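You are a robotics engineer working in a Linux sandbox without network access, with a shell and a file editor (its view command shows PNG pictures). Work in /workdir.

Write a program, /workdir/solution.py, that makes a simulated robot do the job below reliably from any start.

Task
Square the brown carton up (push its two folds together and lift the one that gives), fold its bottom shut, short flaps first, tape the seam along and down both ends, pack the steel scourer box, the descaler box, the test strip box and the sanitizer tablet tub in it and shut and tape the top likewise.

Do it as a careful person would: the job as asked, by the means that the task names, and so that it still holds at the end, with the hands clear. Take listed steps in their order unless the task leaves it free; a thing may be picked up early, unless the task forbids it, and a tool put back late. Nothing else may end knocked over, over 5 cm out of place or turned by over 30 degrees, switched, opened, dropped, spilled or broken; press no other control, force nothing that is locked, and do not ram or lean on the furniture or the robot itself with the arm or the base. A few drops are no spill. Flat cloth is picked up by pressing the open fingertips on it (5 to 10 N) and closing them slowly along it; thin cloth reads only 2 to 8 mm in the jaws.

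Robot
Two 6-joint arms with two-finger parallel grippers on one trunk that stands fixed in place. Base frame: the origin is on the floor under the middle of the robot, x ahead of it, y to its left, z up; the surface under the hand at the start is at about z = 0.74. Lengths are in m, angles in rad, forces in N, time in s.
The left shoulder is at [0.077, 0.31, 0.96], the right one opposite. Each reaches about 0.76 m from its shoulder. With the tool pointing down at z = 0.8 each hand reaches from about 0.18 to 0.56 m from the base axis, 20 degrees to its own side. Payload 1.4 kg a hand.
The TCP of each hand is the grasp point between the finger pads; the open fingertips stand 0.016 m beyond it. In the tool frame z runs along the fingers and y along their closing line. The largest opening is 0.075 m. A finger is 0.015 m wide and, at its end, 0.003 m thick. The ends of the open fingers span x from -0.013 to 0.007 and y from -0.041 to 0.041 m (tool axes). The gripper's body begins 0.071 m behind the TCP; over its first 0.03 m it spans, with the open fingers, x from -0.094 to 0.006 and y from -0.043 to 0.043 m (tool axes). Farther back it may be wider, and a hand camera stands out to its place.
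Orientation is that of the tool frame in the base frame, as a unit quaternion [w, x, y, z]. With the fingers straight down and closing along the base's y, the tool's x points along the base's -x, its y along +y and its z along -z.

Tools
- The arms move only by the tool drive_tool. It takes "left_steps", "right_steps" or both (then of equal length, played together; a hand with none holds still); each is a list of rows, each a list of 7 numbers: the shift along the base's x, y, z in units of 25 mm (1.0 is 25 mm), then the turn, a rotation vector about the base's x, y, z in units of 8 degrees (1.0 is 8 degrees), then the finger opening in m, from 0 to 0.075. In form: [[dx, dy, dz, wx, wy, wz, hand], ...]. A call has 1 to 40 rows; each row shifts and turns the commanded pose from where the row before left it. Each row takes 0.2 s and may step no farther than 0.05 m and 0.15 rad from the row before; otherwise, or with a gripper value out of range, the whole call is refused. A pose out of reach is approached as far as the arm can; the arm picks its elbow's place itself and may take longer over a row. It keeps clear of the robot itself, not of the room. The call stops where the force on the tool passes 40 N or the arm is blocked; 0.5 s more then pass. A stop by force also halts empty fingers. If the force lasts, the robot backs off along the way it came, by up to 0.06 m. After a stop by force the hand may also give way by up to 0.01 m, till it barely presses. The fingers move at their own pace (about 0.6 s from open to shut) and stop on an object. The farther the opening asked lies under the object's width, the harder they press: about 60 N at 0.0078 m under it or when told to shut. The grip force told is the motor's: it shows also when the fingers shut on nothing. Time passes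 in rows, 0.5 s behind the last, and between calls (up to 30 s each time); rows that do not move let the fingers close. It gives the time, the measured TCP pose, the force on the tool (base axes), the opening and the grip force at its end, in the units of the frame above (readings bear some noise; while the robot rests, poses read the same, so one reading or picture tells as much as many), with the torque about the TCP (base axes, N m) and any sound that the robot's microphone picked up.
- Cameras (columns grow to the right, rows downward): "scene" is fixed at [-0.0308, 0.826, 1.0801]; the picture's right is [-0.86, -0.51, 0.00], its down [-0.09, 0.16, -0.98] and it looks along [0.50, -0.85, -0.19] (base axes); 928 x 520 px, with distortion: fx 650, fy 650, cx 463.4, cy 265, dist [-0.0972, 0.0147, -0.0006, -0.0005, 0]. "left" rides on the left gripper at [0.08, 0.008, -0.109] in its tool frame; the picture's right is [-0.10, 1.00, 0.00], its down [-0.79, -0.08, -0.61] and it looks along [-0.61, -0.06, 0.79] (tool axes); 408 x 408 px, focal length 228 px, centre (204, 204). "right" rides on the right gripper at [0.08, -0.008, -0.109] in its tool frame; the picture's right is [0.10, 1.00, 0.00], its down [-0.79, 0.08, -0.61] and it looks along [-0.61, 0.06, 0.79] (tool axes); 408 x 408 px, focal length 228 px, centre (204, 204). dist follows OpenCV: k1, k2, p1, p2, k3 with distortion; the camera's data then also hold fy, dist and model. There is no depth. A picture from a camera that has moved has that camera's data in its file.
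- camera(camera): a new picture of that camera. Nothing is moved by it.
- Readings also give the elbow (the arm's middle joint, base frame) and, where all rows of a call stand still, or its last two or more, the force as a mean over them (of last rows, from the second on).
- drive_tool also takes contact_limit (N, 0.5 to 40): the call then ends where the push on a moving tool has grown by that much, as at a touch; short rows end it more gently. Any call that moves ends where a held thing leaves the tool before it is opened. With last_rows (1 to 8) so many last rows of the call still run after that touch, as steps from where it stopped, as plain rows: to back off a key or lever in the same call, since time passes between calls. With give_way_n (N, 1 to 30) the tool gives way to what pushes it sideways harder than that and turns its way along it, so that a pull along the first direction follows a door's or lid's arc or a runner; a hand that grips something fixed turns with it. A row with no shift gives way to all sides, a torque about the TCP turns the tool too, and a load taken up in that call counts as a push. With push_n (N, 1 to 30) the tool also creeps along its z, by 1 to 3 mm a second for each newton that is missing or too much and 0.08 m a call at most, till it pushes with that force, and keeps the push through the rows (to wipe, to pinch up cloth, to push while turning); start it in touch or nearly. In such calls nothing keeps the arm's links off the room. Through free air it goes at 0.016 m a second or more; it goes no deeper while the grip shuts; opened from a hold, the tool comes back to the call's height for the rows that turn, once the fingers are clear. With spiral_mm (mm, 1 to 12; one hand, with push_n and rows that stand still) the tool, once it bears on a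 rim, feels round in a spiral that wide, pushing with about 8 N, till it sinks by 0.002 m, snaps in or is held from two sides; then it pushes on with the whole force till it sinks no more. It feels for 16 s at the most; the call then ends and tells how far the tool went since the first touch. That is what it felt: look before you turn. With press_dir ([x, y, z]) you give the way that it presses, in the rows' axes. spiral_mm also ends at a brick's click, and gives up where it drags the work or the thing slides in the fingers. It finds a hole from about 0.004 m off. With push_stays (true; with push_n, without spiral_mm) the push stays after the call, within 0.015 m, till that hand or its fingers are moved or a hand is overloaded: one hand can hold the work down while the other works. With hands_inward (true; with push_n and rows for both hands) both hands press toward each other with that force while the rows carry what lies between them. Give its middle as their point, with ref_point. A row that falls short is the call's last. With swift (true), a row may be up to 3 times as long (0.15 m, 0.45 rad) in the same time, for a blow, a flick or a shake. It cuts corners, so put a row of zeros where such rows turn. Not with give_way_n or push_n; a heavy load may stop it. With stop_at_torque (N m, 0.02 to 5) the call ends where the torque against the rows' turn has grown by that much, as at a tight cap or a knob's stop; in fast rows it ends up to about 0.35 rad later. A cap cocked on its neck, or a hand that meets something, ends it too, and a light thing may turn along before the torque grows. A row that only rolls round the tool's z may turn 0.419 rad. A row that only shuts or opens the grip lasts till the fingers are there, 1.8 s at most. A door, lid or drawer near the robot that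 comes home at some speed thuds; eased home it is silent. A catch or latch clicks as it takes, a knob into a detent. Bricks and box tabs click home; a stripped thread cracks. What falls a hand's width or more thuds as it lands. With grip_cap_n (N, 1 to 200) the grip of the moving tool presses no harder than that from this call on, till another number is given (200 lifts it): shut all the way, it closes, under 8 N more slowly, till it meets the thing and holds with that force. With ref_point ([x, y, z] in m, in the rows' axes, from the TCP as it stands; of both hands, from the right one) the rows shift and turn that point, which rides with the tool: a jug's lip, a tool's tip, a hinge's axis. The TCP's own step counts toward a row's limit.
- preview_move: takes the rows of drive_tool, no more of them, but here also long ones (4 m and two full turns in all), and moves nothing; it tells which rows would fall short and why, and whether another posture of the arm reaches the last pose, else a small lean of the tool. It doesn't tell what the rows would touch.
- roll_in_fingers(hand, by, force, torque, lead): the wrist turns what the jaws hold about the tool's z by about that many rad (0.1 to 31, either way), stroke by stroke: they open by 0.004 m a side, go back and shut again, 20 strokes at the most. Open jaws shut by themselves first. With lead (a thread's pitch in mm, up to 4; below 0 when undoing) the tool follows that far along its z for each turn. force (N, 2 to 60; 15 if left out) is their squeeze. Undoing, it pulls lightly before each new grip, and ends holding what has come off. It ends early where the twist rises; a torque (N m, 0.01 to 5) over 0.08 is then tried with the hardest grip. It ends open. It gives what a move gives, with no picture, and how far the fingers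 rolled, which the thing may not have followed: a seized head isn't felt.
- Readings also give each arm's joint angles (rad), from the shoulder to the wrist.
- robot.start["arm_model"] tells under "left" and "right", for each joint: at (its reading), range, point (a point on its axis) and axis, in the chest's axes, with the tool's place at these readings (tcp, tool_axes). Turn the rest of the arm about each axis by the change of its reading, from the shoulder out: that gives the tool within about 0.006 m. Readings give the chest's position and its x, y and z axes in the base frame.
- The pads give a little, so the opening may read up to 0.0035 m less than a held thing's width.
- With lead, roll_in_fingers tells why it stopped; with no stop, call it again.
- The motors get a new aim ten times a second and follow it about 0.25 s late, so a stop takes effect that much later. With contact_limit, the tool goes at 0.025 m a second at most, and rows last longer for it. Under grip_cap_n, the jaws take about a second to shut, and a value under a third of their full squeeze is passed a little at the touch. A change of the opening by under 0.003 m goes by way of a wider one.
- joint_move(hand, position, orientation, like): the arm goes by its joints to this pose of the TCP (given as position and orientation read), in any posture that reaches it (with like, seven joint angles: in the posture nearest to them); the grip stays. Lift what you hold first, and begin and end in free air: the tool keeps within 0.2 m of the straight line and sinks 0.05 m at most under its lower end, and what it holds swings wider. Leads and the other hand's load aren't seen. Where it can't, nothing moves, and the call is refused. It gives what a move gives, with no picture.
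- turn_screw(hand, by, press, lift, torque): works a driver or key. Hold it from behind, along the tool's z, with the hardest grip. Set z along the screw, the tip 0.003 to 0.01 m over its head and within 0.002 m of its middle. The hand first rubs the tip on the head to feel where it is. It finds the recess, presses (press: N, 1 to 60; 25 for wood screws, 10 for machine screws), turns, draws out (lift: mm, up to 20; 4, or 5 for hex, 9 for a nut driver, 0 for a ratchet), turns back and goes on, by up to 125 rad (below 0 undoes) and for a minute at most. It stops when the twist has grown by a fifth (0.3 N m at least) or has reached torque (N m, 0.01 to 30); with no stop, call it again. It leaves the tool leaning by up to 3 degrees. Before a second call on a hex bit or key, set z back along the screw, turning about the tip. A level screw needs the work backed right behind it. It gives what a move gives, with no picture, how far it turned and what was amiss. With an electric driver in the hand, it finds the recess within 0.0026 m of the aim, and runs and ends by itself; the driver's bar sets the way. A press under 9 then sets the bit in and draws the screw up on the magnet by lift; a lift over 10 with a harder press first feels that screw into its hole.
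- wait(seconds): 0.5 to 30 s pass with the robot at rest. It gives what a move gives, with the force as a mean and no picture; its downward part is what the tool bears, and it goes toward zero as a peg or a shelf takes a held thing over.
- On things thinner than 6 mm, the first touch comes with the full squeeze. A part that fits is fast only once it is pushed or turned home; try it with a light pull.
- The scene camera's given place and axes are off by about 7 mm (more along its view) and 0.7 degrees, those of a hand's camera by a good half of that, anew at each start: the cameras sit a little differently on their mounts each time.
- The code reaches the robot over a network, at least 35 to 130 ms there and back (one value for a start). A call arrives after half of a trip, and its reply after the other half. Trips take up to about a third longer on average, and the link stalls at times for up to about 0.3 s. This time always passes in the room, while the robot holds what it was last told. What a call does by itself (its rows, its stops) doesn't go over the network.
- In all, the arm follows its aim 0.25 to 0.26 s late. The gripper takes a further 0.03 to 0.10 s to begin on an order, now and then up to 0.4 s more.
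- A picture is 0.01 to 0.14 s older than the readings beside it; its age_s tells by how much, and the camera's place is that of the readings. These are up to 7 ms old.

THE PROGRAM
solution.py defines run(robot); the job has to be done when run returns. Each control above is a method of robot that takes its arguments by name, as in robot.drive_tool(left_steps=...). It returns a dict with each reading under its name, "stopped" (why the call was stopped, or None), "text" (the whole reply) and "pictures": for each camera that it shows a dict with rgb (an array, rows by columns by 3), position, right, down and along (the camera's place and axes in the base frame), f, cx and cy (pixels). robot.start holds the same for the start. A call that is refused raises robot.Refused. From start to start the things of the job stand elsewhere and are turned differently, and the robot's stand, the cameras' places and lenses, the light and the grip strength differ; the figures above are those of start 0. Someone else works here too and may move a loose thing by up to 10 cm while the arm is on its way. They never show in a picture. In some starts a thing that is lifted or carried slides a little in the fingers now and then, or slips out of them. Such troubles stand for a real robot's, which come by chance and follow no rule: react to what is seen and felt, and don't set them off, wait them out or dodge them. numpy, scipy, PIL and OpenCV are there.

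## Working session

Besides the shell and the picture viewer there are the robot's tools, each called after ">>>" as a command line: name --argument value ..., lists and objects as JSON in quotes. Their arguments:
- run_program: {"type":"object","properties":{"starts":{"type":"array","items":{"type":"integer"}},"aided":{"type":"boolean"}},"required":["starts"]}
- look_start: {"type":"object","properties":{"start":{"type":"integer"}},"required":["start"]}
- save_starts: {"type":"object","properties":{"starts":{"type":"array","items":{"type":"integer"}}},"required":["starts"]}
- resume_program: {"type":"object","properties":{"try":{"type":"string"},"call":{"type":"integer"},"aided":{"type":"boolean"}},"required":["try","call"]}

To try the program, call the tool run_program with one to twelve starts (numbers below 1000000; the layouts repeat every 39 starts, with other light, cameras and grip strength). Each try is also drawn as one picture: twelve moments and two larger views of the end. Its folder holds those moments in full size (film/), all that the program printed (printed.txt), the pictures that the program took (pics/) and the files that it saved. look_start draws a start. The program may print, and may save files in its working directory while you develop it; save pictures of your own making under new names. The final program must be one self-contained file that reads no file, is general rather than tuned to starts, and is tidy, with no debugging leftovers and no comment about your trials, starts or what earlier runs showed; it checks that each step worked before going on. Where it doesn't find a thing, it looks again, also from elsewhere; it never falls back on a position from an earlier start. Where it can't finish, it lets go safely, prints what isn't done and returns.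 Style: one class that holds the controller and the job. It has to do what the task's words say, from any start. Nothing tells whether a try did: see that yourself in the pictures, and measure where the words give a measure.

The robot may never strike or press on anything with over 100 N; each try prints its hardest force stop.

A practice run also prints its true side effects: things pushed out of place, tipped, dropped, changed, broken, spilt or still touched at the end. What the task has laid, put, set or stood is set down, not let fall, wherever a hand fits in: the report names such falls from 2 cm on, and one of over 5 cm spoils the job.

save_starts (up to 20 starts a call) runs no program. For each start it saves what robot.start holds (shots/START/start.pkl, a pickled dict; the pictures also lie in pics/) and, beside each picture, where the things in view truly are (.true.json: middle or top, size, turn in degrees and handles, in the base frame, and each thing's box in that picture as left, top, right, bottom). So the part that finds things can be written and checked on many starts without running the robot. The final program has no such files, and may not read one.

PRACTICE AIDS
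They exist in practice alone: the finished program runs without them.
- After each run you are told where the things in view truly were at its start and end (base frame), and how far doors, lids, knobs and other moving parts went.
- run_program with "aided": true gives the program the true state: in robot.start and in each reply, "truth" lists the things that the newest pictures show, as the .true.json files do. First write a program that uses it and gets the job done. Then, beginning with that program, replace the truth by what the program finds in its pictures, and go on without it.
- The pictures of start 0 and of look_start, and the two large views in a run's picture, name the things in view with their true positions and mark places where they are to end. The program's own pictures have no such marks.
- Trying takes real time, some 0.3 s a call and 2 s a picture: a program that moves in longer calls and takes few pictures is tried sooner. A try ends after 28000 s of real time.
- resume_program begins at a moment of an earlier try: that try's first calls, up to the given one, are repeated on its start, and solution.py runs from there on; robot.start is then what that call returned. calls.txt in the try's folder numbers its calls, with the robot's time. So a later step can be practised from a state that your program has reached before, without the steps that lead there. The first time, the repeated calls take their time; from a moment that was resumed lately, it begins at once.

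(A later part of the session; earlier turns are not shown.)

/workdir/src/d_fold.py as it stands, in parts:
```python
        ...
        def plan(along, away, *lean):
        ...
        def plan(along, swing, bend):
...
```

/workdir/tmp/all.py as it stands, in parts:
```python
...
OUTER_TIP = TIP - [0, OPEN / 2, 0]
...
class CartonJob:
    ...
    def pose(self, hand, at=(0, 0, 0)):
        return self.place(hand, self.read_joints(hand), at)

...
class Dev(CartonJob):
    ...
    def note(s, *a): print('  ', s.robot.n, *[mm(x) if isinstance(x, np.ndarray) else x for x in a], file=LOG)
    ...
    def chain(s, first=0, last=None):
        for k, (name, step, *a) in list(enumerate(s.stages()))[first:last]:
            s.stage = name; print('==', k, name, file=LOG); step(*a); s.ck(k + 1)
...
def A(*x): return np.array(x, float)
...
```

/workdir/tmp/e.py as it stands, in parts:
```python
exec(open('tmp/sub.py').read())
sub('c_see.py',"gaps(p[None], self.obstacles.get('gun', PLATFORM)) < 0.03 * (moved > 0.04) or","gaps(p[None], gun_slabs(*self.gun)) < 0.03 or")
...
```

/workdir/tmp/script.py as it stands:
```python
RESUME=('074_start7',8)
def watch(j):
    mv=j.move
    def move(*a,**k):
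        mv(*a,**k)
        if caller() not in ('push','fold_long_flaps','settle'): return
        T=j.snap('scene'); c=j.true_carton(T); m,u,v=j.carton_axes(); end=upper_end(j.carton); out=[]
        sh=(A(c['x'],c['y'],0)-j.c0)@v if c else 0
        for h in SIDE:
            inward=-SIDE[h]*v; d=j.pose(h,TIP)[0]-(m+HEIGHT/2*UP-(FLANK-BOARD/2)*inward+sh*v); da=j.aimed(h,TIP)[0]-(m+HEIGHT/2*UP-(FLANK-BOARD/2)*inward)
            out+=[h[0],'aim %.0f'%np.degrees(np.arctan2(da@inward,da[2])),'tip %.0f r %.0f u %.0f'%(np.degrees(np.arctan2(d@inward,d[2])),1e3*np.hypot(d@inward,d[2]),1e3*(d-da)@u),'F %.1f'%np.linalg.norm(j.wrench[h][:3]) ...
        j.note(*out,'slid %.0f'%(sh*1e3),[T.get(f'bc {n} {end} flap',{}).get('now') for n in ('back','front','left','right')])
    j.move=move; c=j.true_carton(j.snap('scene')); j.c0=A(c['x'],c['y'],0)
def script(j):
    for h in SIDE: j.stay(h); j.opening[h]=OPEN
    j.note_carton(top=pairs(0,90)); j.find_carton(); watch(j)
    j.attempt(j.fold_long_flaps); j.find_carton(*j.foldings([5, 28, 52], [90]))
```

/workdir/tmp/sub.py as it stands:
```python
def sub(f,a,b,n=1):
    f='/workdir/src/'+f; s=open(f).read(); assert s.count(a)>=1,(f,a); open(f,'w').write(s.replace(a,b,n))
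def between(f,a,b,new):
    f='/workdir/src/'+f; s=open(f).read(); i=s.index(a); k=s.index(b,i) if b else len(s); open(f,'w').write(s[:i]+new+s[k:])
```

```bash
cd /workdir; cat tmp/d0.txt tmp/d1.txt; grep -n -i -E "slip|slid|left the|leaves" runs/07[0-4]*/log.txt | cut -c1-260 | head -40; cat tmp/ds.py; cat tmp/t8.py
```

```text
0 shift 0 ok spot [491, -114] -90 2s sim 70
1 shift 43 ok spot [390, -127] -77 2s sim 76
2 shift 27 ok spot [390, -169] -89 2s sim 74
3 shift 50 (drag desc [370, 12] [10, 59]) shift 50 ok spot [390, -165] -90 5s sim 94
4 shift 43 (drag stee [341, 59] [-75, 27]) shift 43 ok spot [370, -147] -75 7s sim 97
5 shift 0 ok spot [493, 12] -111 2s sim 68
6 shift 0 ok spot [514, -180] -101 2s sim 71
7 shift 0 ok spot [445, -68] -73 2s sim 71
8 shift 0 ok spot [390, -165] -90 2s sim 71
9 shift 0 ok spot [479, -122] -93 1s sim 70
10 shift 0 ok spot [377, -177] -77 1s sim 71
11 shift 0 ok spot [481, -67] -95 1s sim 71
13 shift 37 ok spot [390, -185] -74 2s sim 74
14 shift 82 ok spot [421, -203] -112 1s sim 75
15 shift 0 ok spot [386, -78] -78 1s sim 71
16 shift 0 ok spot [469, -86] -83 1s sim 69
17 shift 50 ok spot [390, -115] -90 3s sim 79
18 shift 0 ok spot [440, -115] -90 2s sim 71
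19 shift 0 ok spot [410, -70] -70 2s sim 71
20 shift 0 ok spot [541, -135] -123 5s sim 69
21 shift 0 ok spot [411, -66] -76 2s sim 71
22 shift 85 shift 85 shift 85 shift 85 ok spot [355, -73] -77 16s sim 77
23 shift 26 ok spot [390, -136] -79 2s sim 73
24 shift 22 ok spot [390, -60] -88 2s sim 75
25 shift 69 (drag stee [275, 208] [20, 35]) shift 69 ok spot [375, -3] -81 8s sim 99
26 shift 0 ok spot [390, -165] -90 2s sim 71
27 shift 0 ok spot [440, -215] -90 2s sim 71
28 shift 29 ok spot [417, -131] -111 2s sim 71
29 shift 0 ok spot [546, -149] -124 5s sim 69
30 shift 0 ok spot [352, -80] -74 2s sim 73
31 shift 36 ok spot [375, -111] -71 2s sim 76
32 shift 34 ok spot [360, -157] -65 2s sim 73
runs/070_start16/log.txt:111:  >> 214 stopped in row 25 (right hand): the held thing left the tool; the commanded pose is now the measured one heard: thud
runs/070_start16/log.txt:112:   216 FAILED tape_end a move was stopped (stopped in row 25 (right hand): the held thing left the tool; the commanded pose is now the measured one) [('tape_end', 1525), ('put_gun', 1415), ('travel', 814), ('move', 1922), ('move', 
runs/071_start16/log.txt:69:  >> 140 stopped in row 2 (right hand): the held thing left the tool; the commanded pose is now the measured one
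runs/071_start16/log.txt:70:   142 FAILED tape_end a move was stopped (stopped in row 2 (right hand): the held thing left the tool; the commanded pose is now the measured one) [('tape_end', 1557), ('move', 1969), ('move', 595), ('play', 650)]
runs/071_start30/log.txt:108:  >> 212 stopped in row 22 (right hand): the held thing left the tool; the commanded pose is now the measured one heard: thud
runs/071_start30/log.txt:109:   214 FAILED tape_seam a move was stopped (stopped in row 22 (right hand): the held thing left the tool; the commanded pose is now the measured one) [('tape_seam', 1532), ('travel', 815), ('move', 1969), ('move', 595), ('play', 65
exec(open('/workdir/tmp/hd.py').read())
sys.path.insert(0,'/workdir/tmp'); from vm import sheet
def load(f):
    v=pickle.load(open(f,'rb')); v.setdefault('open',True); v.setdefault('other arm',(np.zeros((1,0,3)),[],[]))
    if 'png' in v: v['rgb']=cv2.imdecode(v.pop('png'),1)
    return v
def views(run): return [load(f) for f in sorted(glob.glob(f'/workdir/runs/{run}/view_*.pkl'))]
def job(s,cls=CartonJob):
    class R: start=pickle.load(open(f'/workdir/shots/{s}/start.pkl','rb'))
    return cls(R)
def ckjob(run,k,cls=CartonJob):
    j=cls(R0); j.__dict__.update(pickle.load(open(f'/workdir/runs/{run}/ck_{k}.pkl','rb'))[1]); return j
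def runviews(run,k=1):
    j=ckjob(run,k); return j,[j.placed(v) for v in views(run)]
S56=[0,5,10,13,14,22,25,29,32,37]
def truth(V):
    T={}
    for v in V: T.update(v['truth'])
    return T
ERR=pickle.load(open('/workdir/tmp/err2.pkl','rb'))
def calibrated(s,run='056',cls=CartonJob):
    j=job(s,cls); j.errors=ERR[s]; V=[j.placed(v) for v in views(f'{run}_start{s}')]; return j,V,truth(V)
def ortho(v,z,x0,x1,y0,y1,res,im=None):
    X,Y=np.meshgrid(np.arange(x1,x0,-res),np.arange(y1,y0,-res),indexing='ij'); uv=project(v,np.dstack([X,Y,0*X+z])).astype(np.float32)
    return cv2.remap((v['rgb']*(1-v['hidden'][...,None]) if im is None else im),uv[...,0],uv[...,1],cv2.INTER_LINEAR)
def draw(v,pieces,sc=3,im=None,col=(0,255,0)):
    im=cv2.resize(v['rgb'],None,fx=sc,fy=sc,interpolation=cv2.INTER_CUBIC) if im is None else im
    for p in outline(v,pieces,step=2)[2]: cv2.circle(im,tuple(((p+.5)*sc-.5).round().astype(int).tolist()),1 if sc>1 else 0,col,-1)
    return im
def flip(im): return np.ascontiguousarray(im[::-1,::-1])
def crop(v,im,p,r=90,sc=3):
    x,y=np.clip(project(v,p),r,408-r).astype(int); return np.ascontiguousarray(im[(y-r)*sc:(y+r)*sc,(x-r)*sc:(x+r)*sc][::-1,::-1])
def fit(V,c,shape,g,lee,re=(8,4,3,2)): return fit_outline(V,c,lambda x:(shape(*x),[v['eye'] for v in V]),g,lee,re)
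def untwist(s,V):
    """move the views into the true frame (takes out the common shift)"""
    t=A(*L[s]['m'][:2],rad(L[s]['yaw'])); f=fit(V[:5]+V[6:11],'card',flat_carton,t,[.01,.01,.03])[0]; R=rz(t[2]-f[2])
    for v in V: p,a=v['eye']; v['eye']=R@(p-A(*f[:2],0))+A(*t[:2],0),R@a
exec(open('/workdir/tmp/hd.py').read())
class D(Dev):
    def shove(s,hand,name,edge,way,far):
        Dev.shove(s,hand,name,edge,way,far); s.log+='s'; s.note_gun(s.gun+far*way)
for k in (22,24):
  j=dryjob(k)
  for g in GRASPS[:0]:
    P=dict(right=[dict(j.over_gun(g,j.gun,b),w=.06) for b in (.07,0)]); print(k,j.why(P,['gun']))
for x,y in ((.59,-.59),(.5,-.45),(.3,-.5),(.27,-.38),(.45,-.7),(.56,-.35),(.25,-.65)):
  print(x,y,end=': ')
  for yaw in range(0,360,30):
    j=dryjob(8,D); j.log=''; j.chain(1,2); j.squared=True; j.note_carton(x=.39,y=-.2,yaw=-1.3,corner=np.pi/2,roll=-np.pi,bottom=pairs(90,90)); j.note_gun(A(x,y,rad(yaw)))
    if gaps(j.obstacles['gun'][0].reshape(-1,3),j.slabs('gun','table')).min()<0 or gaps(j.obstacles['gun'][1:].reshape(-1,3),j.slabs('gun','table')).min()<0: print('-',end=' '); continue
    try: j.ready_gun(); print('ok'+j.log,end=' ')
    except Failed as e: print('F'+j.log+str(e)[9:13],end=' ')
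  print(flush=True)
```

```bash
cd /workdir; cat tmp/d0.txt tmp/d1.txt | tail -8; sed -n 1,353p src/d_fold.py
```

```text
31 shift 36 ok spot [375, -111] -71 2s sim 76
32 shift 34 ok spot [360, -157] -65 2s sim 73
33 shift 0 ok spot [390, -165] -90 1s sim 71
34 shift 0 ok spot [440, -215] -90 4s sim 71
35 shift 91 ok spot [390, -109] -88 2s sim 81
36 shift 15 (drag stee [340, 34] [-7, 39]) shift 15 ok spot [390, -150] -77 5s sim 95
37 shift 0 ok spot [408, -20] -66 2s sim 71
38 shift 0 ok spot [466, -165] -96 2s sim 71

    # ------------------------------------------------------------------ the carton

    def model(self, **changes):
        return carton_model(**{**self.carton, **changes})

    def note_carton(self, **changes):
        """Keep the carton's state, and a block round it for the arms to keep clear of."""
        self.carton.update(changes)
        axes = rz(self.carton['yaw'])
        corners = self.model().reshape(-1, 3) @ axes
        self.obstacles['carton'] = [block(axes @ (corners.max(0) + corners.min(0)) / 2, np.ptp(corners, axis=0), axes)]

    def carton_axes(self):
        """The middle of the walls, the direction along the long walls to the right, and the one away from the robot."""
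        return self.model()[::3].mean((0, 1)), heading(self.carton['yaw']), heading(self.carton['yaw'] + np.pi / 2)

    def carton_pose(self):
        return np.array([self.carton[key] for key in ('x', 'y', 'yaw')])

    def outward(self, hand, point):
        return unit((point - arm_base(hand)) * [1, 1, 0])

    def spot(self, usual):
        return self.free_spot((0.26, 0.28), usual, np.array([0.04, 0.05, 0.15]))

    def shift_ahead(self):
        """How far the flat carton is to go ahead: clear of the platform, and on to the work spot where nothing is in its way."""
        things, least = self.slabs('table', 'platform', 'carton'), max(0, PLATFORM[..., 0].max() + 0.02 - self.model()[..., 0].min())

        def room(shift):
            there = self.model() + [shift, 0, 0]
            return min(gaps(there.reshape(-1, 3), things).min(), gaps(things.reshape(-1, 3), there).min())

        shifts = np.arange(WORK_SPOT[0] - self.model()[0, :, 0].mean(), max(least, 0.01), -0.005)
        return next((shift for shift in shifts if room(shift) > min(0.015, room(0) - 0.002)), least)

    def plan_squaring(self, shift, flat, nudge):
        """A left fingertip stands against the left fold, and the outer right one takes the right fold round. Items may give way by `nudge`.

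        It sits in the notch of that fold if the carton is flat, or else just under it.
        Before that the two move the carton ahead by `shift`. The left one is lifted for it: pushed along the table, it would jam.
        """
        middle, u, v = self.carton_axes()
        start = max(self.carton['corner'], rad(2))
        #        angle, whether shifted, most push along the rising wall, height on the left
        stages = ((0, 0, 6, 0), (0, 0, 5, 0.004), (0, 1, 5, 0.004), (0, 1, 6, 0), *((angle, 1, 20, 0) for angle in (0, 7, 12, 22, 35, 50, 60)),
                  (68, 1, 7, 0.02), *((angle, 1, 7, 0.032) for angle in (78, 92, 103, 113, 123, 131)), *((angle, 1, 2, 0) for angle in (120, 107, 95)))
        pushes = (rad([7, 12, 22, 35, 50]), [19, 17, 13, 9, 7]) if flat else (rad([35, 55]), [4, 0])
        model = functools.cache(self.model)
        items = [block(p + size[2] / 2 * UP, size - nudge * np.array([2, 2, 0]), rz(yaw)) for p, yaw, size in self.items.values()]

        def plan(along, away, *lean):
            paths = dict(left=[], right=[])
            for angle, shifted, most, height in stages:
                t = max(rad(angle), start)
                fold = np.array([middle[0] + shifted * shift, middle[1], TABLE]) - (LENGTH + WIDTH * np.cos(start)) / 2 * u
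                wall, way = np.cos(t) * u + np.sin(t) * UP, np.cos(t) * UP - np.sin(t) * u
                force = (0.6 + 1.5 * min(t, 1)) * min(1, most / 7) * way - min(most, np.interp(t, *pushes)) * wall
                x, y, _ = fold + (LENGTH * u + WIDTH * wall) / 2
                leans = (*blend(lean[:6], np.interp(angle, [60, 80], [0, 1])), *blend(lean[6:], min(t / rad(90), 1)), 20 if flat else 30)
                R = [np.c_[v, -u, UP] @ rz(rad(swing)) @ rx(rad(over)) @ ry(-rad(tilt)) @ DOWN for swing, tilt, over in np.reshape(leans, (2, 3))]
                left = dict(p=fold + along * v + height * UP - 0.003 * u, R=R[0], w=0, at=TIP, avoid=np.r_[model(x=x, y=y, corner=t), items],
                            F=-0.9 * (force @ u) * u - 4 * (height == 0) * UP)
                if angle > 60:
                    left['p'] += height / np.tan(t) * u
                inset = 0.004 * (wall + u) if flat else 0.014 * wall + (BOARD + 0.008 * max(0, np.cos(t))) * way
                right = dict(p=fold + along * v + LENGTH * u + WIDTH * wall + 0.004 * UP - inset, R=R[1], w=OPEN, at=OUTER_TIP, F=force, avoid=items)
                if not paths['left']:
                    for hand, to, out in (('left', left, -0.006 * u), ('right', right, (0.024 if flat else 0.04) * u)):
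                        paths[hand] = [dict(to, p=to['p'] + out + lift * UP, F=np.zeros(3)) for lift in (0.05, 0.003)]
                if angle > 92:
                    left.update(p=fold + away * v - 0.17 * u + 0.09 * UP, F=np.zeros(3))
                paths['left'].append(left)
                paths['right'].append(right)
            return paths

        x, worst = self.choose(plan, [0, -0.03, 0, 13, -31, 0, 18, -40] + [0, 5] * 2, [0.012, 0.03, 5, 22, 3, 15, 16, 8] + [8, 12] * 2,
                               but=['carton', *ITEMS], tries=4)
        return plan(*x), worst

    def clear_fold(self, shift):
        """Drag the item that is nearest to the carton's left fold out of the left hand's way."""
        middle, u, _ = self.carton_axes()
        fold = np.r_[middle[:2], TABLE + 0.01] - (LENGTH + WIDTH * np.cos(self.carton['corner'])) / 2 * u
        spots = np.array([fold + [ahead, 0, 0] - beside * u for ahead in (0, shift / 2, shift) for beside in (0.005, 0.025)])

        def room(name):
            return gaps(spots, np.array(self.obstacles[name])).min()

        nearest = min(self.items, key=room)
        if room(nearest) < 0.04:
            self.drag_off(nearest, lambda: room(nearest) > 0.045)
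            self.find_carton()

    def seat_fingertips(self, paths, k, u, height):
        """Push the folds lightly together as at waypoint k, and shift the paths to where they are felt; tells whether they are."""
        notch = np.r_[paths['right'][k]['p'][:2], height]
        self.move(0.005, right=dict(p=notch + 0.012 * u, at=OUTER_TIP))
        self.settle('right', within=0.0007)
        self.move(0.004, right=dict(p=notch - 0.008 * u, at=OUTER_TIP))
        self.move(left=dict(F=paths['left'][k]['F'] * [0.7, 0.7, 1], at=TIP), right=dict(F=-6 * u, at=OUTER_TIP))
        found = {hand: self.pose(hand, path[k]['at'])[0] - path[k]['p'] for hand, path in paths.items()}
        self.note('found', found['left'], found['right'], 'h', A(height, self.pose('right', OUTER_TIP)[0][2] - height))
        if (found['right'] - found['left']) @ u < -0.013:
            return False
        for hand, path in paths.items():
            for to in path:
                to['p'] = to['p'] + found[hand]
        return True

    def press_open(self, paths, k):
        """Feel for the notch of the flat carton's right fold, and push the folds together until it gives."""
        _, u, _ = self.carton_axes()
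        self.move(left=dict(F=-4 * UP, at=TIP))
        self.move(0.005, right=dict(p=np.r_[paths['right'][1]['p'][:2], TABLE - 0.006], at=OUTER_TIP))
        table = self.pose('right', OUTER_TIP)[0][2]
        for _ in range(5):
            if self.seat_fingertips(paths, k, u, table + self.notch_height):
                self.follow(paths, k + 1, 8, step=0.005)
                self.follow(paths, 8, 11, step=0.008)
                span = np.subtract(*[(read('right', OUTER_TIP)[0] - read('left', TIP)[0]) @ u for read in (self.pose, self.aimed)])
                self.note('span', A(span))
                if abs(span) < 0.012:
                    return
                self.follow({hand: path[9:4:-1] for hand, path in paths.items()}, step=0.01)
                k, self.notch_height = 5, self.notch_height + 0.0015 * np.sign(span)
            else:
                self.notch_height -= 0.002
            self.move(0.008, left=dict(F=-4 * UP, at=TIP), right=dict(p=paths['right'][k]['p'] + 0.015 * u, F=np.zeros(3), at=OUTER_TIP))
        raise Failed('the fold does not give')

    def square_up(self):
        """Push the folds together, lift the one that gives and bend it well past square, since the card springs back."""
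        flat = self.carton['corner'] < rad(7)
        for nudge in (0, 0, 0, 0.005, 0.012, 0.019):
            shift = self.shift_ahead() if flat else 0
            paths, worst = self.plan_squaring(shift, flat, nudge)
            if worst < 0.6 + 20 * nudge:
                break
            if not nudge:
                self.attempt(self.clear_fold, shift)
        else:
            raise Failed('there is no room for the fingers at the folds')
        middle, u, _ = self.carton_axes()
        self.approach(paths)
        self.follow(paths, 1, 2, step=0.008)
        if flat:
            self.press_open(paths, 2 if shift > 0.003 else 5)
        else:
            self.follow(paths, 5, 11, step=0.008)
        for k in range(11, 20):
            self.persist(paths, k, step=0.01)
        self.reply = self.robot.wait(seconds=8)
        self.follow(paths, 20)
        self.move(0.008, right=dict(p=paths['right'][-1]['p'] + 0.015 * u + 0.035 * UP, F=np.zeros(3), at=OUTER_TIP))
        x, y, _ = middle + [shift, 0, 0] - WIDTH * np.cos(self.carton['corner']) / 2 * u
        self.note_carton(x=x, y=y, corner=rad(90))

    def plan_standing_up(self):
        """The left hand's way with the upper near flap, its worst shortfall, and the carton's pose at the end.

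        The carton comes to the work spot from the right: dragged to the right, it would sag back toward flat.
        """
        self.park('right')
        roll, first, last = self.carton['roll'], self.carton_pose(), self.spot(WORK_SPOT)
        #        share of the way, tilt, lift, offset to the right
        stages = ((0, 0, 0, 0), (0.05, 12, 0, 0), (0.2, 25, 0, 0), (0.45, 40, 0.003, 0.015), (0.75, 55, 0.005, 0.035), (1, 70, 0.005, 0.05),
                  (1, 83, 0, 0), (1, 90, 0.003, 0), (1, 90, 0, 0))
        models = [self.model(x=x, y=y, yaw=yaw, roll=roll - rad(tilt)) + lift * UP + offset * heading(yaw)
                  for share, tilt, lift, offset in stages for x, y, yaw in [first + share * (last - first)]]

        def plan(along, swing, bend):
            path = []
            for (share, tilt, _, _), there in zip(stages, models):
                axes = rz(first[2] + share * (last - first)[2]) @ rx(-rad(tilt))
                hinge = there[::3].mean((0, 1)) + axes @ [along, -HEIGHT / 2, FLANK - BOARD / 2]
                flap = axes @ rx(-rad(bend) * (1 - tilt / 90))
                R = frame(flap @ heading(rad(90 - swing)), flap @ heading(rad(180 - swing)))
                path.append(dict(p=hinge - (FLAP - 0.016) * (flap if tilt else axes)[:, 1], R=R, w=0.065 if tilt else OPEN, avoid=there))
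            before = [dict(path[0], p=path[0]['p'] - 0.05 * heading(first[2] + np.pi / 2) + lift * UP) for lift in (0.06, 0)]
            return dict(left=[*before, *path, dict(path[-1], p=path[-1]['p'] + 0.045 * UP)])

        x, worst = self.choose(plan, [-0.03, 42, 15], [0.025, 9, 6], but=['carton'])
        return plan(*x), worst, last

    def stand_up(self):
        """The left hand takes the lying carton by the upper one of its near flaps, and tips it over its far edge."""
        paths, worst, last = self.plan_standing_up()
        if worst > 1:
            raise Failed('there is no room for the arms')
        for to in paths['left'][3:-1]:
            to['w'] = 0
        self.approach(paths)
        self.follow(paths, 1, 3)
        if np.linalg.norm(self.pose('left')[0] - self.aimed('left')[0]) > 0.015:
            self.follow(paths, 0, 1)
            raise Failed('the fingers have run into the flap')
        try:
            self.move(rows=4, left=dict(w=0))
            if not self.grips('left'):
                raise Failed('the flap is not in the fingers')
            self.follow(paths, 3, 10, step=0.02)
            self.follow(paths, 10, 11, step=0.006)
        finally:
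            self.move(rows=3, left=dict(w=0.05))
        self.follow(paths, 11)
        self.note_carton(x=last[0], y=last[1], yaw=last[2], roll=self.carton['roll'] - np.pi / 2)

    def carry_carton(self, spot, tipping):
        """Squeeze the end walls and slide the carton to this spot, or lift it and turn its near side up on the way.

        Two left fingertips turn it, a right one is its bearing.
        """
        roll, first, last = self.carton['roll'], self.carton_pose(), self.spot(spot)
        low, high = self.carton_axes()[0][2], TABLE + 0.185
        down = self.model(roll=roll - np.pi / 2)[::3].mean((0, 1))[2]
        if tipping:
            last += 0.06 * heading(last[2] + np.pi / 2)
            way = ((low + 0.03, 0, 0), (high - 0.015, 0.1, 15), (high, 0.5, 45), (high - 0.005, 1, 75), (down + 0.02, 1, 90))
        else:
            low = down = max(low, TABLE + 0.085)
            way = [(low + 0.004, share, 0) for share in np.linspace(0, 1, 5)]
        #        height, share of the way, turn, gap, squeeze
        stages = ((low + 0.06, 0, 0, 0.04, 0), (low, 0, 0, 0.02, 0), (low, 0, 0, 0, 0), (low, 0, 0, 0, 8), *((*stage, 0, 8) for stage in way),
                  *((down, 1, 90 * tipping, *grip) for grip in ((0, 8), (0, 0), (0.025, 0))), (down + 0.04, 1, 75 * tipping, 0.05, 0))
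        model = functools.cache(self.model)

        def plan(cone, start, *bearing):
            left, right = [], []
            for height, share, turned, gap, squeeze in stages:
                x, y, yaw = first + share * (last - first)
                u, v = heading(yaw), heading(yaw + np.pi / 2)
                p = np.array([x, y, height])
                lean = np.sin(rad(start - turned)) * v - np.cos(rad(start - turned)) * UP
                there = model(x=x, y=y, yaw=yaw, roll=roll - rad(turned))
                there = there + (height - there[::3].mean((0, 1))[2]) * UP * (squeeze > 0) * tipping
                left.append(dict(p=p - (END + gap) * u, R=frame(np.cos(rad(cone)) * u + np.sin(rad(cone)) * lean, lean), w=0.06, at=TIP,
                                 F=squeeze * u, avoid=there))
                right.append(dict(p=p + (END + gap) * u, R=pointing(-u, *blend(bearing, turned / 90)), w=0, at=TIP, F=-squeeze * u, avoid=there))
            return dict(left=left, right=right)

        paths = self.planned(plan, [35, 50] + [35, -45, 0] * 2, ([8, 25] if tipping else [16, 60]) + [15, 15, 30] * 2, but=['carton'])
        self.approach(paths)
        self.follow(paths, 1, 2)
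        self.follow(paths, 2, 4, step=0.008)
        self.follow(paths, 4, 9, step=0.02)
        self.follow(paths, 9, 12, step=0.008)
        self.follow(paths, 12)
        self.note_carton(x=last[0], y=last[1], yaw=last[2], roll=roll - np.pi / 2 * tipping)

    def fold_short_flaps(self, furthest):
        """One hand each bends the short flaps in, well past level, so that they stay about level."""
        middle, u, v = self.carton_axes()
        end = upper_end(self.carton)
        #        angle, gap, push
        stages = ((0, 0.03, 0), (0, 0, 0), (20, 0, 2.5), (45, 0, 5), (75, 0, 4.5), (105, 0, 4.5), (furthest - 20, 0, 4), (furthest, 0, 4),
                  (120, 0, 2), (90, 0, 0), (75, 0.03, 0), (70, 0.1, 0))
        models = [self.model(**{end: pairs(0, angle + 3)}) for angle, _, _ in stages]

        def plan(*lean):
            paths = {}
            for hand, ends in zip(SIDE, np.reshape(lean, (2, 6))):
                inward, paths[hand] = SIDE[hand] * u, []
                for (angle, gap, push), there in zip(stages, models):
                    flap, face = np.cos(rad(angle)) * UP + np.sin(rad(angle)) * inward, np.sin(rad(angle)) * UP - np.cos(rad(angle)) * inward
                    p = middle + (HEIGHT / 2 - 0.004) * UP - (END - BOARD / 2) * inward + 0.052 * flap + (BOARD / 2 + gap) * face
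                    paths[hand].append(dict(p=p, R=pointing(inward, *blend(ends, angle / furthest)), w=0, at=TIP, F=-push * face, avoid=there))
            return paths

        paths = self.planned(plan, [35, 0, 0, 75, 0, 0] * 2, [25, 40, 60, 20, 40, 60] * 2, but=['carton'])
        self.approach(paths)
        self.follow(paths, 1, 8)
        self.reply = self.robot.wait(seconds=8)
        short = max(self.pose(hand, TIP)[0][2] - self.aimed(hand, TIP)[0][2] for hand in SIDE)
        self.follow(paths, 8)
        if short > 0.025:
            raise Failed('a short flap does not go down')
        self.note_carton(**{end: pairs(0, 90)})

    def fold_long_flaps(self):
        """The left hand bends the far flap in, the right hand the near one, just opposite each other.

        If one flap is well ahead, it is folded first and the carton is held down by it, or the other hand would shove the carton along.
        """
        middle, u, v = self.carton_axes()
        end = upper_end(self.carton)
        far, near = np.roll(self.carton[end][::2], end == 'bottom')
        #        angle, gap, push
        stages = ((0, 0.025, 0), (0, 0, 0), (10, 0, 5), *((angle, 0, 5.5) for angle in (20, 30, 40, 50, 62, 76, 91)), (70, 0, 2), (53, 0, 0), (50, 0.035, 0))
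        models = [self.model(**{end: pairs(angle + 3, 90)}) for angle, _, _ in stages]

        def plan(along, *lean):
            paths = {}
            for hand, ends in zip(SIDE, np.reshape(lean, (2, 6))):
                inward, paths[hand] = -SIDE[hand] * v, []
                for (angle, gap, push), there in zip(stages, models):
                    flap, face = np.cos(rad(angle)) * UP + np.sin(rad(angle)) * inward, np.sin(rad(angle)) * UP - np.cos(rad(angle)) * inward
                    p = middle + HEIGHT / 2 * UP + along * u - (FLANK - BOARD / 2) * inward + (BOARD / 2 + gap) * face
                    paths[hand].append(dict(p=p + np.interp(angle, [30, 75], [0.068, 0.06]) * flap, R=pointing(SIDE[hand] * u, *blend(ends, angle / 90)),
                                            w=0, at=TIP, way=-face, F=-push * face, avoid=there))
            return paths

        paths = self.planned(plan, [-0.02, 45, -50, 0, 50, -20, 0, 45, -60, 0, 50, -30, 0], [0.02] + [25, 40, 20, 20, 40, 25] * 2, but=['carton'])
        self.approach(paths)
        self.follow(paths, 1, 2)
        self.settle(*SIDE, within=0.003, tries=2)
        if abs(far - near) > rad(22):
            ahead = 'left' if far > near else 'right'
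            self.move(**{ahead: [dict(to, F=to['F'] * 0.4) for to in paths[ahead][2:10]] + [dict(F=-8 * UP, at=TIP)]})
            paths[ahead][2:10] = [dict(paths[ahead][9], F=-8 * UP - to['F'] * [0.7, 0.7, 0]) for to in paths[other(ahead)][2:10]]
        if not self.push(paths, 2, 10):
            self.follow(paths, 1, 2)
            self.follow(paths, 0, 1)
            raise Failed('a long flap does not give')
        self.reply = self.robot.wait(seconds=5)
        self.follow(paths, 10)
        self.note_carton(**{end: pairs(50, 90)})

    def turn_round(self):
        """Turn the shut carton by half a turn on the table: two fingertips push it round at opposite corners."""
        left_to_turn = np.pi
        while left_to_turn > rad(6):
            middle, _, _ = self.carton_axes()
            yaw, height = self.carton['yaw'], self.obstacles['carton'][0][:, 2].max() - 0.022
            #           place of the fingertip on the carton, direction of its push
            contacts = [(rz(k * np.pi) @ place, rz(k * np.pi) @ way) for k in (0, 1)
                        for place, way in (([0.085, -FLANK, 0], [0, 1, 0]), ([END, 0.052, 0], [-1, 0, 0]))]
            facing = [(yaw + np.arctan2(-way[1], -way[0])) % (2 * np.pi) for _, way in contacts]
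            place, way = contacts[np.argmin(facing)]
            stroke = min(left_to_turn, rad(127) - min(facing))
            shares = (0, 0, 0, 0.17, 0.33, 0.5, 0.67, 0.83, 1, 1, 1)
            offsets = ((0.02, 0.05), (0.02, 0), *[(0, 0)] * 7, (0.015, 0), (0.02, 0.05))
            models = [self.model(yaw=yaw + share * stroke) for share in shares]

            def plan(*lean):
                paths = {}
                for hand, ends in zip(SIDE, np.reshape(lean, (2, 6))):
                    paths[hand] = []
                    for share, (gap, lift), there in zip(shares, offsets, models):
                        axes = SIDE[hand] * rz(yaw + share * stroke)
                        p = np.r_[middle[:2], height + lift] + axes @ (place - gap * way)
                        paths[hand].append(dict(p=p, R=pointing(self.outward(hand, p), *blend(ends, share)), w=0, at=TIP,
                                                F=0.7 * (gap == 0) * axes @ way, avoid=there))
                return paths

            paths = self.planned(plan, [60, 0, 0] * 4, [20, 40, 50] * 4, but=['carton'])
            self.approach(paths)
            self.follow(paths, 1)
            self.note_carton(yaw=yaw + stroke)
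            self.find_carton()
            left_to_turn -= self.carton['yaw'] - yaw
        self.note_carton(yaw=self.carton['yaw'] - np.pi)
```

```bash
cd /workdir; cat b.sh tmp/da.sh; ls runs/071_start30 | grep -v -E "view_|true_|ck_"; grep -n -E "self\.note\(|A\(|self\.info|self\.lacks" src/[a-g]_*.py
```

```text
#!/bin/bash
# ./b.sh <<E (RESUME=..., def script(j)) E  -> solution.py
cat > tmp/script.py; cat src/[a-z]_*.py tmp/script.py > solution.py; python3 -m py_compile solution.py
#!/bin/bash
# da.sh first last [layouts]
a=$1; b=$2; shift 2; L=(${@:-$(seq 0 38 | grep -v '^12$')}); n=${#L[@]}
(timeout ${TO:-150} python3 tmp/dryall.py $a $b ${L[@]:0:$((n/2))} > tmp/d0.txt 2>&1 &  timeout ${TO:-150} python3 tmp/dryall.py $a $b ${L[@]:$((n/2))} > tmp/d1.txt 2>&1; wait); cat tmp/d0.txt tmp/d1.txt | cut -c1-230
calls.txt
film
film.png
log.txt
pics
printed.txt
solution.py
src/b_plan.py:48:        self.lacks = lacks
src/c_see.py:212:        self.info = 0, round(share, 2)
src/d_fold.py:104:        self.note('found', found['left'], found['right'], 'h', A(height, self.pose('right', OUTER_TIP)[0][2] - height))
src/d_fold.py:123:                self.note('span', A(span))
src/f_pack.py:117:        self.note('down', self.pose(hand)[0] - path[-1]['p'], self.reply[hand + '_width'])
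```

```bash
cd /workdir; cat tmp/t11.py; cat > tmp/e1.py <<'E'
exec(open('tmp/sub.py').read())
sub('d_fold.py',"def plan(cone, start, *bearing):","def plan(cone, start, aside, *bearing):")
sub('d_fold.py',"""                p = np.array([x, y, height])
                lean""","""                p = np.array([x, y, height]) + aside * v
                lean""")
sub('d_fold.py',"[35, 50] + [35, -45, 0] * 2, ([8, 25] if tipping else [16, 60])","[35, 50, 0] + [35, -45, 0] * 2, ([8, 25, 0] if tipping else [16, 60, 0.015])")
sub('d_fold.py',"""        self.note('found', found['left'], found['right'], 'h', A(height, self.pose('right', OUTER_TIP)[0][2] - height))\n""","")
sub('d_fold.py',"""                self.note('span', A(span))\n""","")
sub('f_pack.py',"""        self.note('down', self.pose(hand)[0] - path[-1]['p'], self.reply[hand + '_width'])\n""","")
E
python3 tmp/e1.py; timeout 200 python3 tmp/t11.py; cat src/f_pack.py
```

```text
exec(open('/workdir/tmp/hd.py').read())
for x,y,yaw,roll in ((338,-229,-57,1),(305,-257,-57,1),(330,-208,-62,2),(323,-214,-54,2),(300,-180,-80,2),(515,-262,-59,2),(474,-241,-63,2),(460,-130,-90,2)):
    j=dryjob(7); j.chain(1,2); j.squared=True; j.unpacked=[]; [j.obstacles.pop(n) for n in ITEMS]; j.worst={}
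    j.note_carton(x=x/1e3,y=y/1e3,yaw=rad(yaw),corner=np.pi/2,roll=-np.pi*roll,bottom=pairs(50,90) if roll==1 else pairs(90,90),top=pairs(50,90)*(roll==2))
    try: j.carry_carton(WORK_SPOT,False); r='ok'
    except Failed as e: r=str(e)
    print(x,y,yaw,r,j.worst.get('carry_carton'),flush=True)
338 -229 -57 ok (np.float64(0.40133671471729027), '')
305 -257 -57 ok (np.float64(0.7932027531546302), 'l platform [1, 37] 0.8; l things [6, 3] 0.2')
330 -208 -62 ok (np.float64(0.09539456333367557), '')
323 -214 -54 there is no room for the arms (np.float64(1.2954447252715948), 'l platform [1, 37] 1.3; l things [7, 3] 0.6')
300 -180 -80 ok (np.float64(0.012879569280213528), '')
515 -262 -59 ok (np.float64(0.0996007474993002), '')
474 -241 -63 ok (np.float64(0.06878910731688503), '')
460 -130 -90 ok (np.float64(0.01291256307805528), '')

    # ------------------------------------------------------------------ packing

    def note_item(self, name, p, yaw, size):
        self.items[name] = p, yaw, size
        self.obstacles[name] = [block(p + size[2] / 2 * UP, size, rz(yaw))]

    def gripping(self, name, p, yaw, tilt, shift, lean, lift, play):
        """The waypoint with the fingers about an item that stands there. The hand tilts toward its camera, along the item."""
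        length, width, height = self.items[name][2]
        lift += max(height - 0.01, 0.02) + width / 2 * abs(rad(lean))
        return dict(p=p + (shift * (length - width) - 0.005) * heading(yaw) + lift * UP, w=min(OPEN, width + play),
                    R=rz(yaw) @ rx(rad(lean)) @ ry(-rad(tilt)) @ DOWN, spare=0.002, apart=True)

    def plan_carry(self, name, hand, setting_down, usual, spread, but):
        """The best way for this hand to take the item and go on as `setting_down` says, and its worst shortfall."""
        p, yaw, size = self.items[name]
        out = self.outward(hand, p)
        ways, leeway = ([np.arctan2(out[1], out[0])], 50) if size[0] == size[1] else ([yaw, yaw + np.pi], 6)
        best = None, np.inf
        for way in (way for way in ways if heading(way) @ out > -0.6):
            def plan(tilt, shift, swing, lean, *rest):
                take = [dict(self.gripping(name, p, way + rad(swing), tilt, shift, lean, lift, 0.024), avoid=self.obstacles['carton']) for lift in (0.06, 0)]
                return {hand: take + setting_down(tilt, shift, *rest)}

            x, worst = self.choose(plan, [22, 0, 0, 0, *usual], [spread[0], 0.25, leeway, 4, *spread[1:]], but=[name, *but], tries=2)
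            if worst < best[1]:
                best = plan(*x)[hand], worst
        return best

    def plan_stowing(self, name):
        """The right hand's way with the item from the table to its berth. At the end of the carton it goes in clear of the flap."""
        middle, u, v = self.carton_axes()
        floor = 2 * BOARD + (name == 'sanitizer tablet tub') * self.items['descaler box'][2][2]
        berth, inward = np.r_[middle[:2], TABLE + floor] + BERTHS[name] @ np.array([u, v]), -u * (BERTHS[name][0] > 0.05)
        rim = HEIGHT + FLAP + BOARD
        walls = np.array([block(np.r_[middle[:2], TABLE + rim / 2] + (half + 0.03) * way, (0.06, 0.3, rim), np.c_[way, np.cross(UP, way), UP])
                          for half, out in ((LENGTH / 2, u), (WIDTH / 2, v)) for way in (out, -out)])

        def setting_down(tilt, shift, lean_above, lean, steeper):
            stages = ((lean_above, rim - floor + 0.022, 0.02), ((lean + lean_above) / 2, rim - floor - 0.075, 0.018), (lean, 0.05, 0), (lean, 0.006, 0), (lean, 0, 0))
            return [dict(self.gripping(name, berth + gap * inward, self.carton['yaw'], tilt - steeper, shift, angle, lift, 0.008), avoid=walls)
                    for angle, lift, gap in stages]

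        return self.plan_carry(name, 'right', setting_down, [0, 0, 0], [12, 9, 9, 4], ['carton'])

    def plan_relay(self, name):
        """The left hand's way with the item to a free place from where the right hand can stow it."""
        p, yaw, size = self.items[name]
        spots = np.array([(x, y, TABLE + 0.03) for x in np.arange(max(self.edge, 0.25) + 0.04, 0.46, 0.02) for y in np.arange(-0.08, 0.13, 0.02)])
        room = gaps(spots, self.slabs(name, 'table')) - 0.05
        far = np.max([np.linalg.norm((spots - arm_base(hand))[:, :2], axis=1) for hand in SIDE], 0)
        order = [k for k in np.argsort(np.maximum(far, 0.43) - 3 * np.minimum(room, 0.035)) if room[k] > 0.01]
        best, least = None, 0.9
        for k, way in itertools.product(order[:6:2], rad([-35, -70, 10])):
            spot = np.r_[spots[k, :2], TABLE]

            def setting_down(tilt, shift, lean, swing):
                return [self.gripping(name, spot, way + rad(swing), tilt, shift, lean, lift, 0.022) for lift in (0.06, 0.04, 0.02, 0)]

            path, worst = self.plan_carry(name, 'left', setting_down, [0, 0], [20, 3, 6], [])
            self.note_item(name, spot, way, size)
            worst = max(worst, self.plan_stowing(name)[1] if worst < least else 1)
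            self.note_item(name, p, yaw, size)
            if worst < least:
                best, least = (path, spot, way), worst
            if least < 0.5:
                break
        return best

    def carry_item(self, name, hand, path, again):
        """Take the item and set it down along this path; tells whether it was still there to be taken.

        `again` is for an item that has just been sought anew: another one may hide it from the hand above it.
        """
        over, at, *onward = path
        p, yaw, size = self.items[name]
        self.travel(**{hand: dict(over, w=OPEN)})
        if not self.make_out_item([self.look(hand)], name) and not again:
            raise Failed(f'the {name} is not where it was')
        now, turned, size_now = self.items[name]
        turned = ((turned - yaw + np.pi / 2) % np.pi - np.pi / 2) * (size[0] > size[1])
        if size_now != size or np.linalg.norm(now - p) > 0.01 or abs(turned) > rad(8):
            return False
        over, at = (dict(to, p=now + rz(turned) @ (to['p'] - p), R=rz(turned) @ to['R']) for to in (over, at))
        self.move(0.012, **{hand: [dict(over, p=over['p'] - 0.015 * UP), at]})
        self.settle(hand, within=0.002, tries=2)
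        self.move(rows=4, **{hand: dict(w=size[1] - 0.006)})
        if not self.grips(hand):
            self.move(rows=3, **{hand: dict(w=size[2] - 0.006)})
        misfit, other_way = self.reply[hand + '_width'] + 0.001 - np.array(size[1:])
        if abs(misfit) > 0.005:
            self.move(rows=3, **{hand: at})
            if abs(other_way) < 0.005 and size[0] > size[1]:
                self.note_item(name, now, yaw + turned, (size[0], size[2], size[1]))
            raise Failed(f'the {name} is not in the fingers')
        corners = (self.obstacles.pop(name)[0] - at['p']) @ at['R']
        self.held[hand] = np.c_[corners + 0.3 * (corners.mean(0) - corners), np.full(8, 0.012)]
        try:
            self.move(0.015, **{hand: dict(p=over['p'])})
            self.set_down(hand, onward)
        except Failed:
            if self.grips(hand):
                if np.linalg.norm((self.aimed(hand)[0] - onward[0]['p'])[:2]) < 0.05:
                    self.move(0.015, **{hand: dict(onward[0], w=self.opening[hand])})
                self.set_down(hand, [dict(at, p=at['p'] + lift * UP) for lift in (0.06, 0.04, 0.02, 0)])
            raise
        return True

    def set_down(self, hand, path):
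        """Lower what the hand holds along this path, let it go and come back."""
        holding = [dict(to, w=self.opening[hand]) for to in path]
        self.travel(**{hand: holding[0]})
        self.move(0.02, **{hand: holding[1:-2]})
        self.settle(hand, within=0.002, tries=2)
        self.move(0.008, **{hand: holding[-2:]})
        if not self.grips(hand) or self.pose(hand)[0][2] > path[-1]['p'][2] + 0.018:
            raise Failed('the item does not come down in its place')
        self.move(rows=3, **{hand: dict(w=path[-1]['w'])})
        self.unload(hand)
        self.move(0.02, **{hand: [dict(p=path[-1]['p'] + 0.03 * UP), *path[-3::-1]]})

    def shove(self, hand, name, edge, way, far):
        """Put a fingertip down beside this point of a thing that is out of grasp, and push it that way."""
        def plan(*lean):
            return {hand: [dict(p=edge + gone * way + lift * UP, R=pointing(self.outward(hand, edge), *lean), w=0, at=TIP)
                           for gone, lift in ((-0.025, 0.045), (-0.025, 0), (far, 0), (far - 0.015, 0.06))]}

        self.park(other(hand))
        paths = self.planned(plan, [60, 0, 0], [20, 20, 50], but=[name])
        self.approach(paths)
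        self.follow(paths, 1, step=0.008)

    def drag(self, name, shift):
        """Press a fingertip on an item and drag it by that much."""
        p, yaw, size = self.items[name]
        top = p + min(size) * UP

        def plan(hand, *lean):
            return {hand: [dict(p=top + gone * shift + lift * UP, R=pointing(self.outward(hand, p), *lean), w=0, at=TIP, F=push * (0.4 * unit(shift) - UP))
                           for gone, lift, push in ((0, 0.05, 0), (0, 0, 0), (0, 0, 5.5), (1, 0, 5.5), (1, 0, 0), (1, 0.06, 0))]}

        for hand in SIDE:
            self.park(other(hand))
            lean, worst = self.choose(functools.partial(plan, hand), [70, 0, 0], [18, 20, 50], but=[name])
            if worst < 1:
                self.approach(plan(hand, *lean))
                self.follow(plan(hand, *lean), 1, step=0.008)
                self.note_item(name, p + shift, yaw, size)
                return self.find_items([name])
        raise Failed(f'the {name} is out of reach')

    def drag_off(self, name, suits):
        """Drag an item to a free place nearby. `suits` tells whether the item would stand well where it is noted."""
        p, yaw, size = self.items[name]
        nearest, things = self.obstacles[name][0][:, 0].min(), self.slabs(name, 'table', 'platform')
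        spine = p + np.outer([-0.5, 0, 0.5], (size[0] - size[1]) * heading(yaw)) + 0.005 * UP

        def cost(shift):
            room = min(gaps(spine + gone * shift, things).min() for gone in (0.5, 1)) - size[1] / 2
            return np.linalg.norm(shift) + 0.7 * np.linalg.norm(p + shift - [0.3, 0.03, TABLE]) + 6 * max(0, 0.008 - room)

        for shift in sorted((far * heading(a) for far in (0.04, 0.06, 0.08, 0.11) for a in rad(np.arange(0, 360, 20))), key=cost):
            if nearest + shift[0] > max(CLEAR_OF_PLATFORM + 0.012, self.edge + 0.01):
                self.note_item(name, p + shift, yaw, size)
                good = suits()
                self.note_item(name, p, yaw, size)
                if good:
                    return self.drag(name, shift)
        raise Failed(f'there is no room for the {name}')

    def free_item(self, name):
        """Drag an item that is out of grasp to where a hand can take it."""
        self.drag_off(name, lambda: any(self.plan_carry(name, hand, lambda *_: [], [], [12], [])[1] < 0.5 for hand in SIDE))

    def pack_next(self, again):
        """Stow the next item if the right hand can take it, or else bring it into its reach. `again` tells that the last try failed."""
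        name = self.unpacked[0]
        if self.obstacles[name][0][:, 0].min() < CLEAR_OF_PLATFORM:
            return self.free_item(name)
        path, worst = self.plan_stowing(name)
        if worst < 0.9 and self.items[name][0][1] < (0.14 if again else 0.2):
            if self.carry_item(name, 'right', path, again):
                self.find_carton()
                self.find_packed()
                if name in self.unpacked:
                    raise Failed(f'the {name} is not in the carton')
            return
        relay = self.plan_relay(name)
        self.park('right')
        if not relay:
            self.free_item(name)
        elif self.carry_item(name, 'left', relay[0], again):
            self.note_item(name, *relay[1:], self.items[name][2])
        self.park('left')
```

```bash
cd /workdir; ./b.sh <<'E'
RESUME=None
def script(j): j.chain()
E
TO=170 tmp/da.sh 1 11 1 5 14 17
```

```text
1 shift 43 ok spot [390, -200] -74 42s sim 862 | plan_standing_up 1.0 l platform [1, 15] 1.0; l things [3, 13] 0.9
5 shift 0 ok spot [396, -181] -78 58s sim 931
14 shift 82 (drag stee [206, 98] [40, -69]) ok spot [382, -216] -74 51s sim 860
17 shift 50 (drag stee [211, 147] [38, -14]) ok spot [390, -200] -74 50s sim 919 | plan_standing_up 0.8 l platform [1, 15] 0.8; l things [3, 13] 0.7
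```

```bash
cd /workdir
cp -r src src_old_0420
```

```text
(no output)
```

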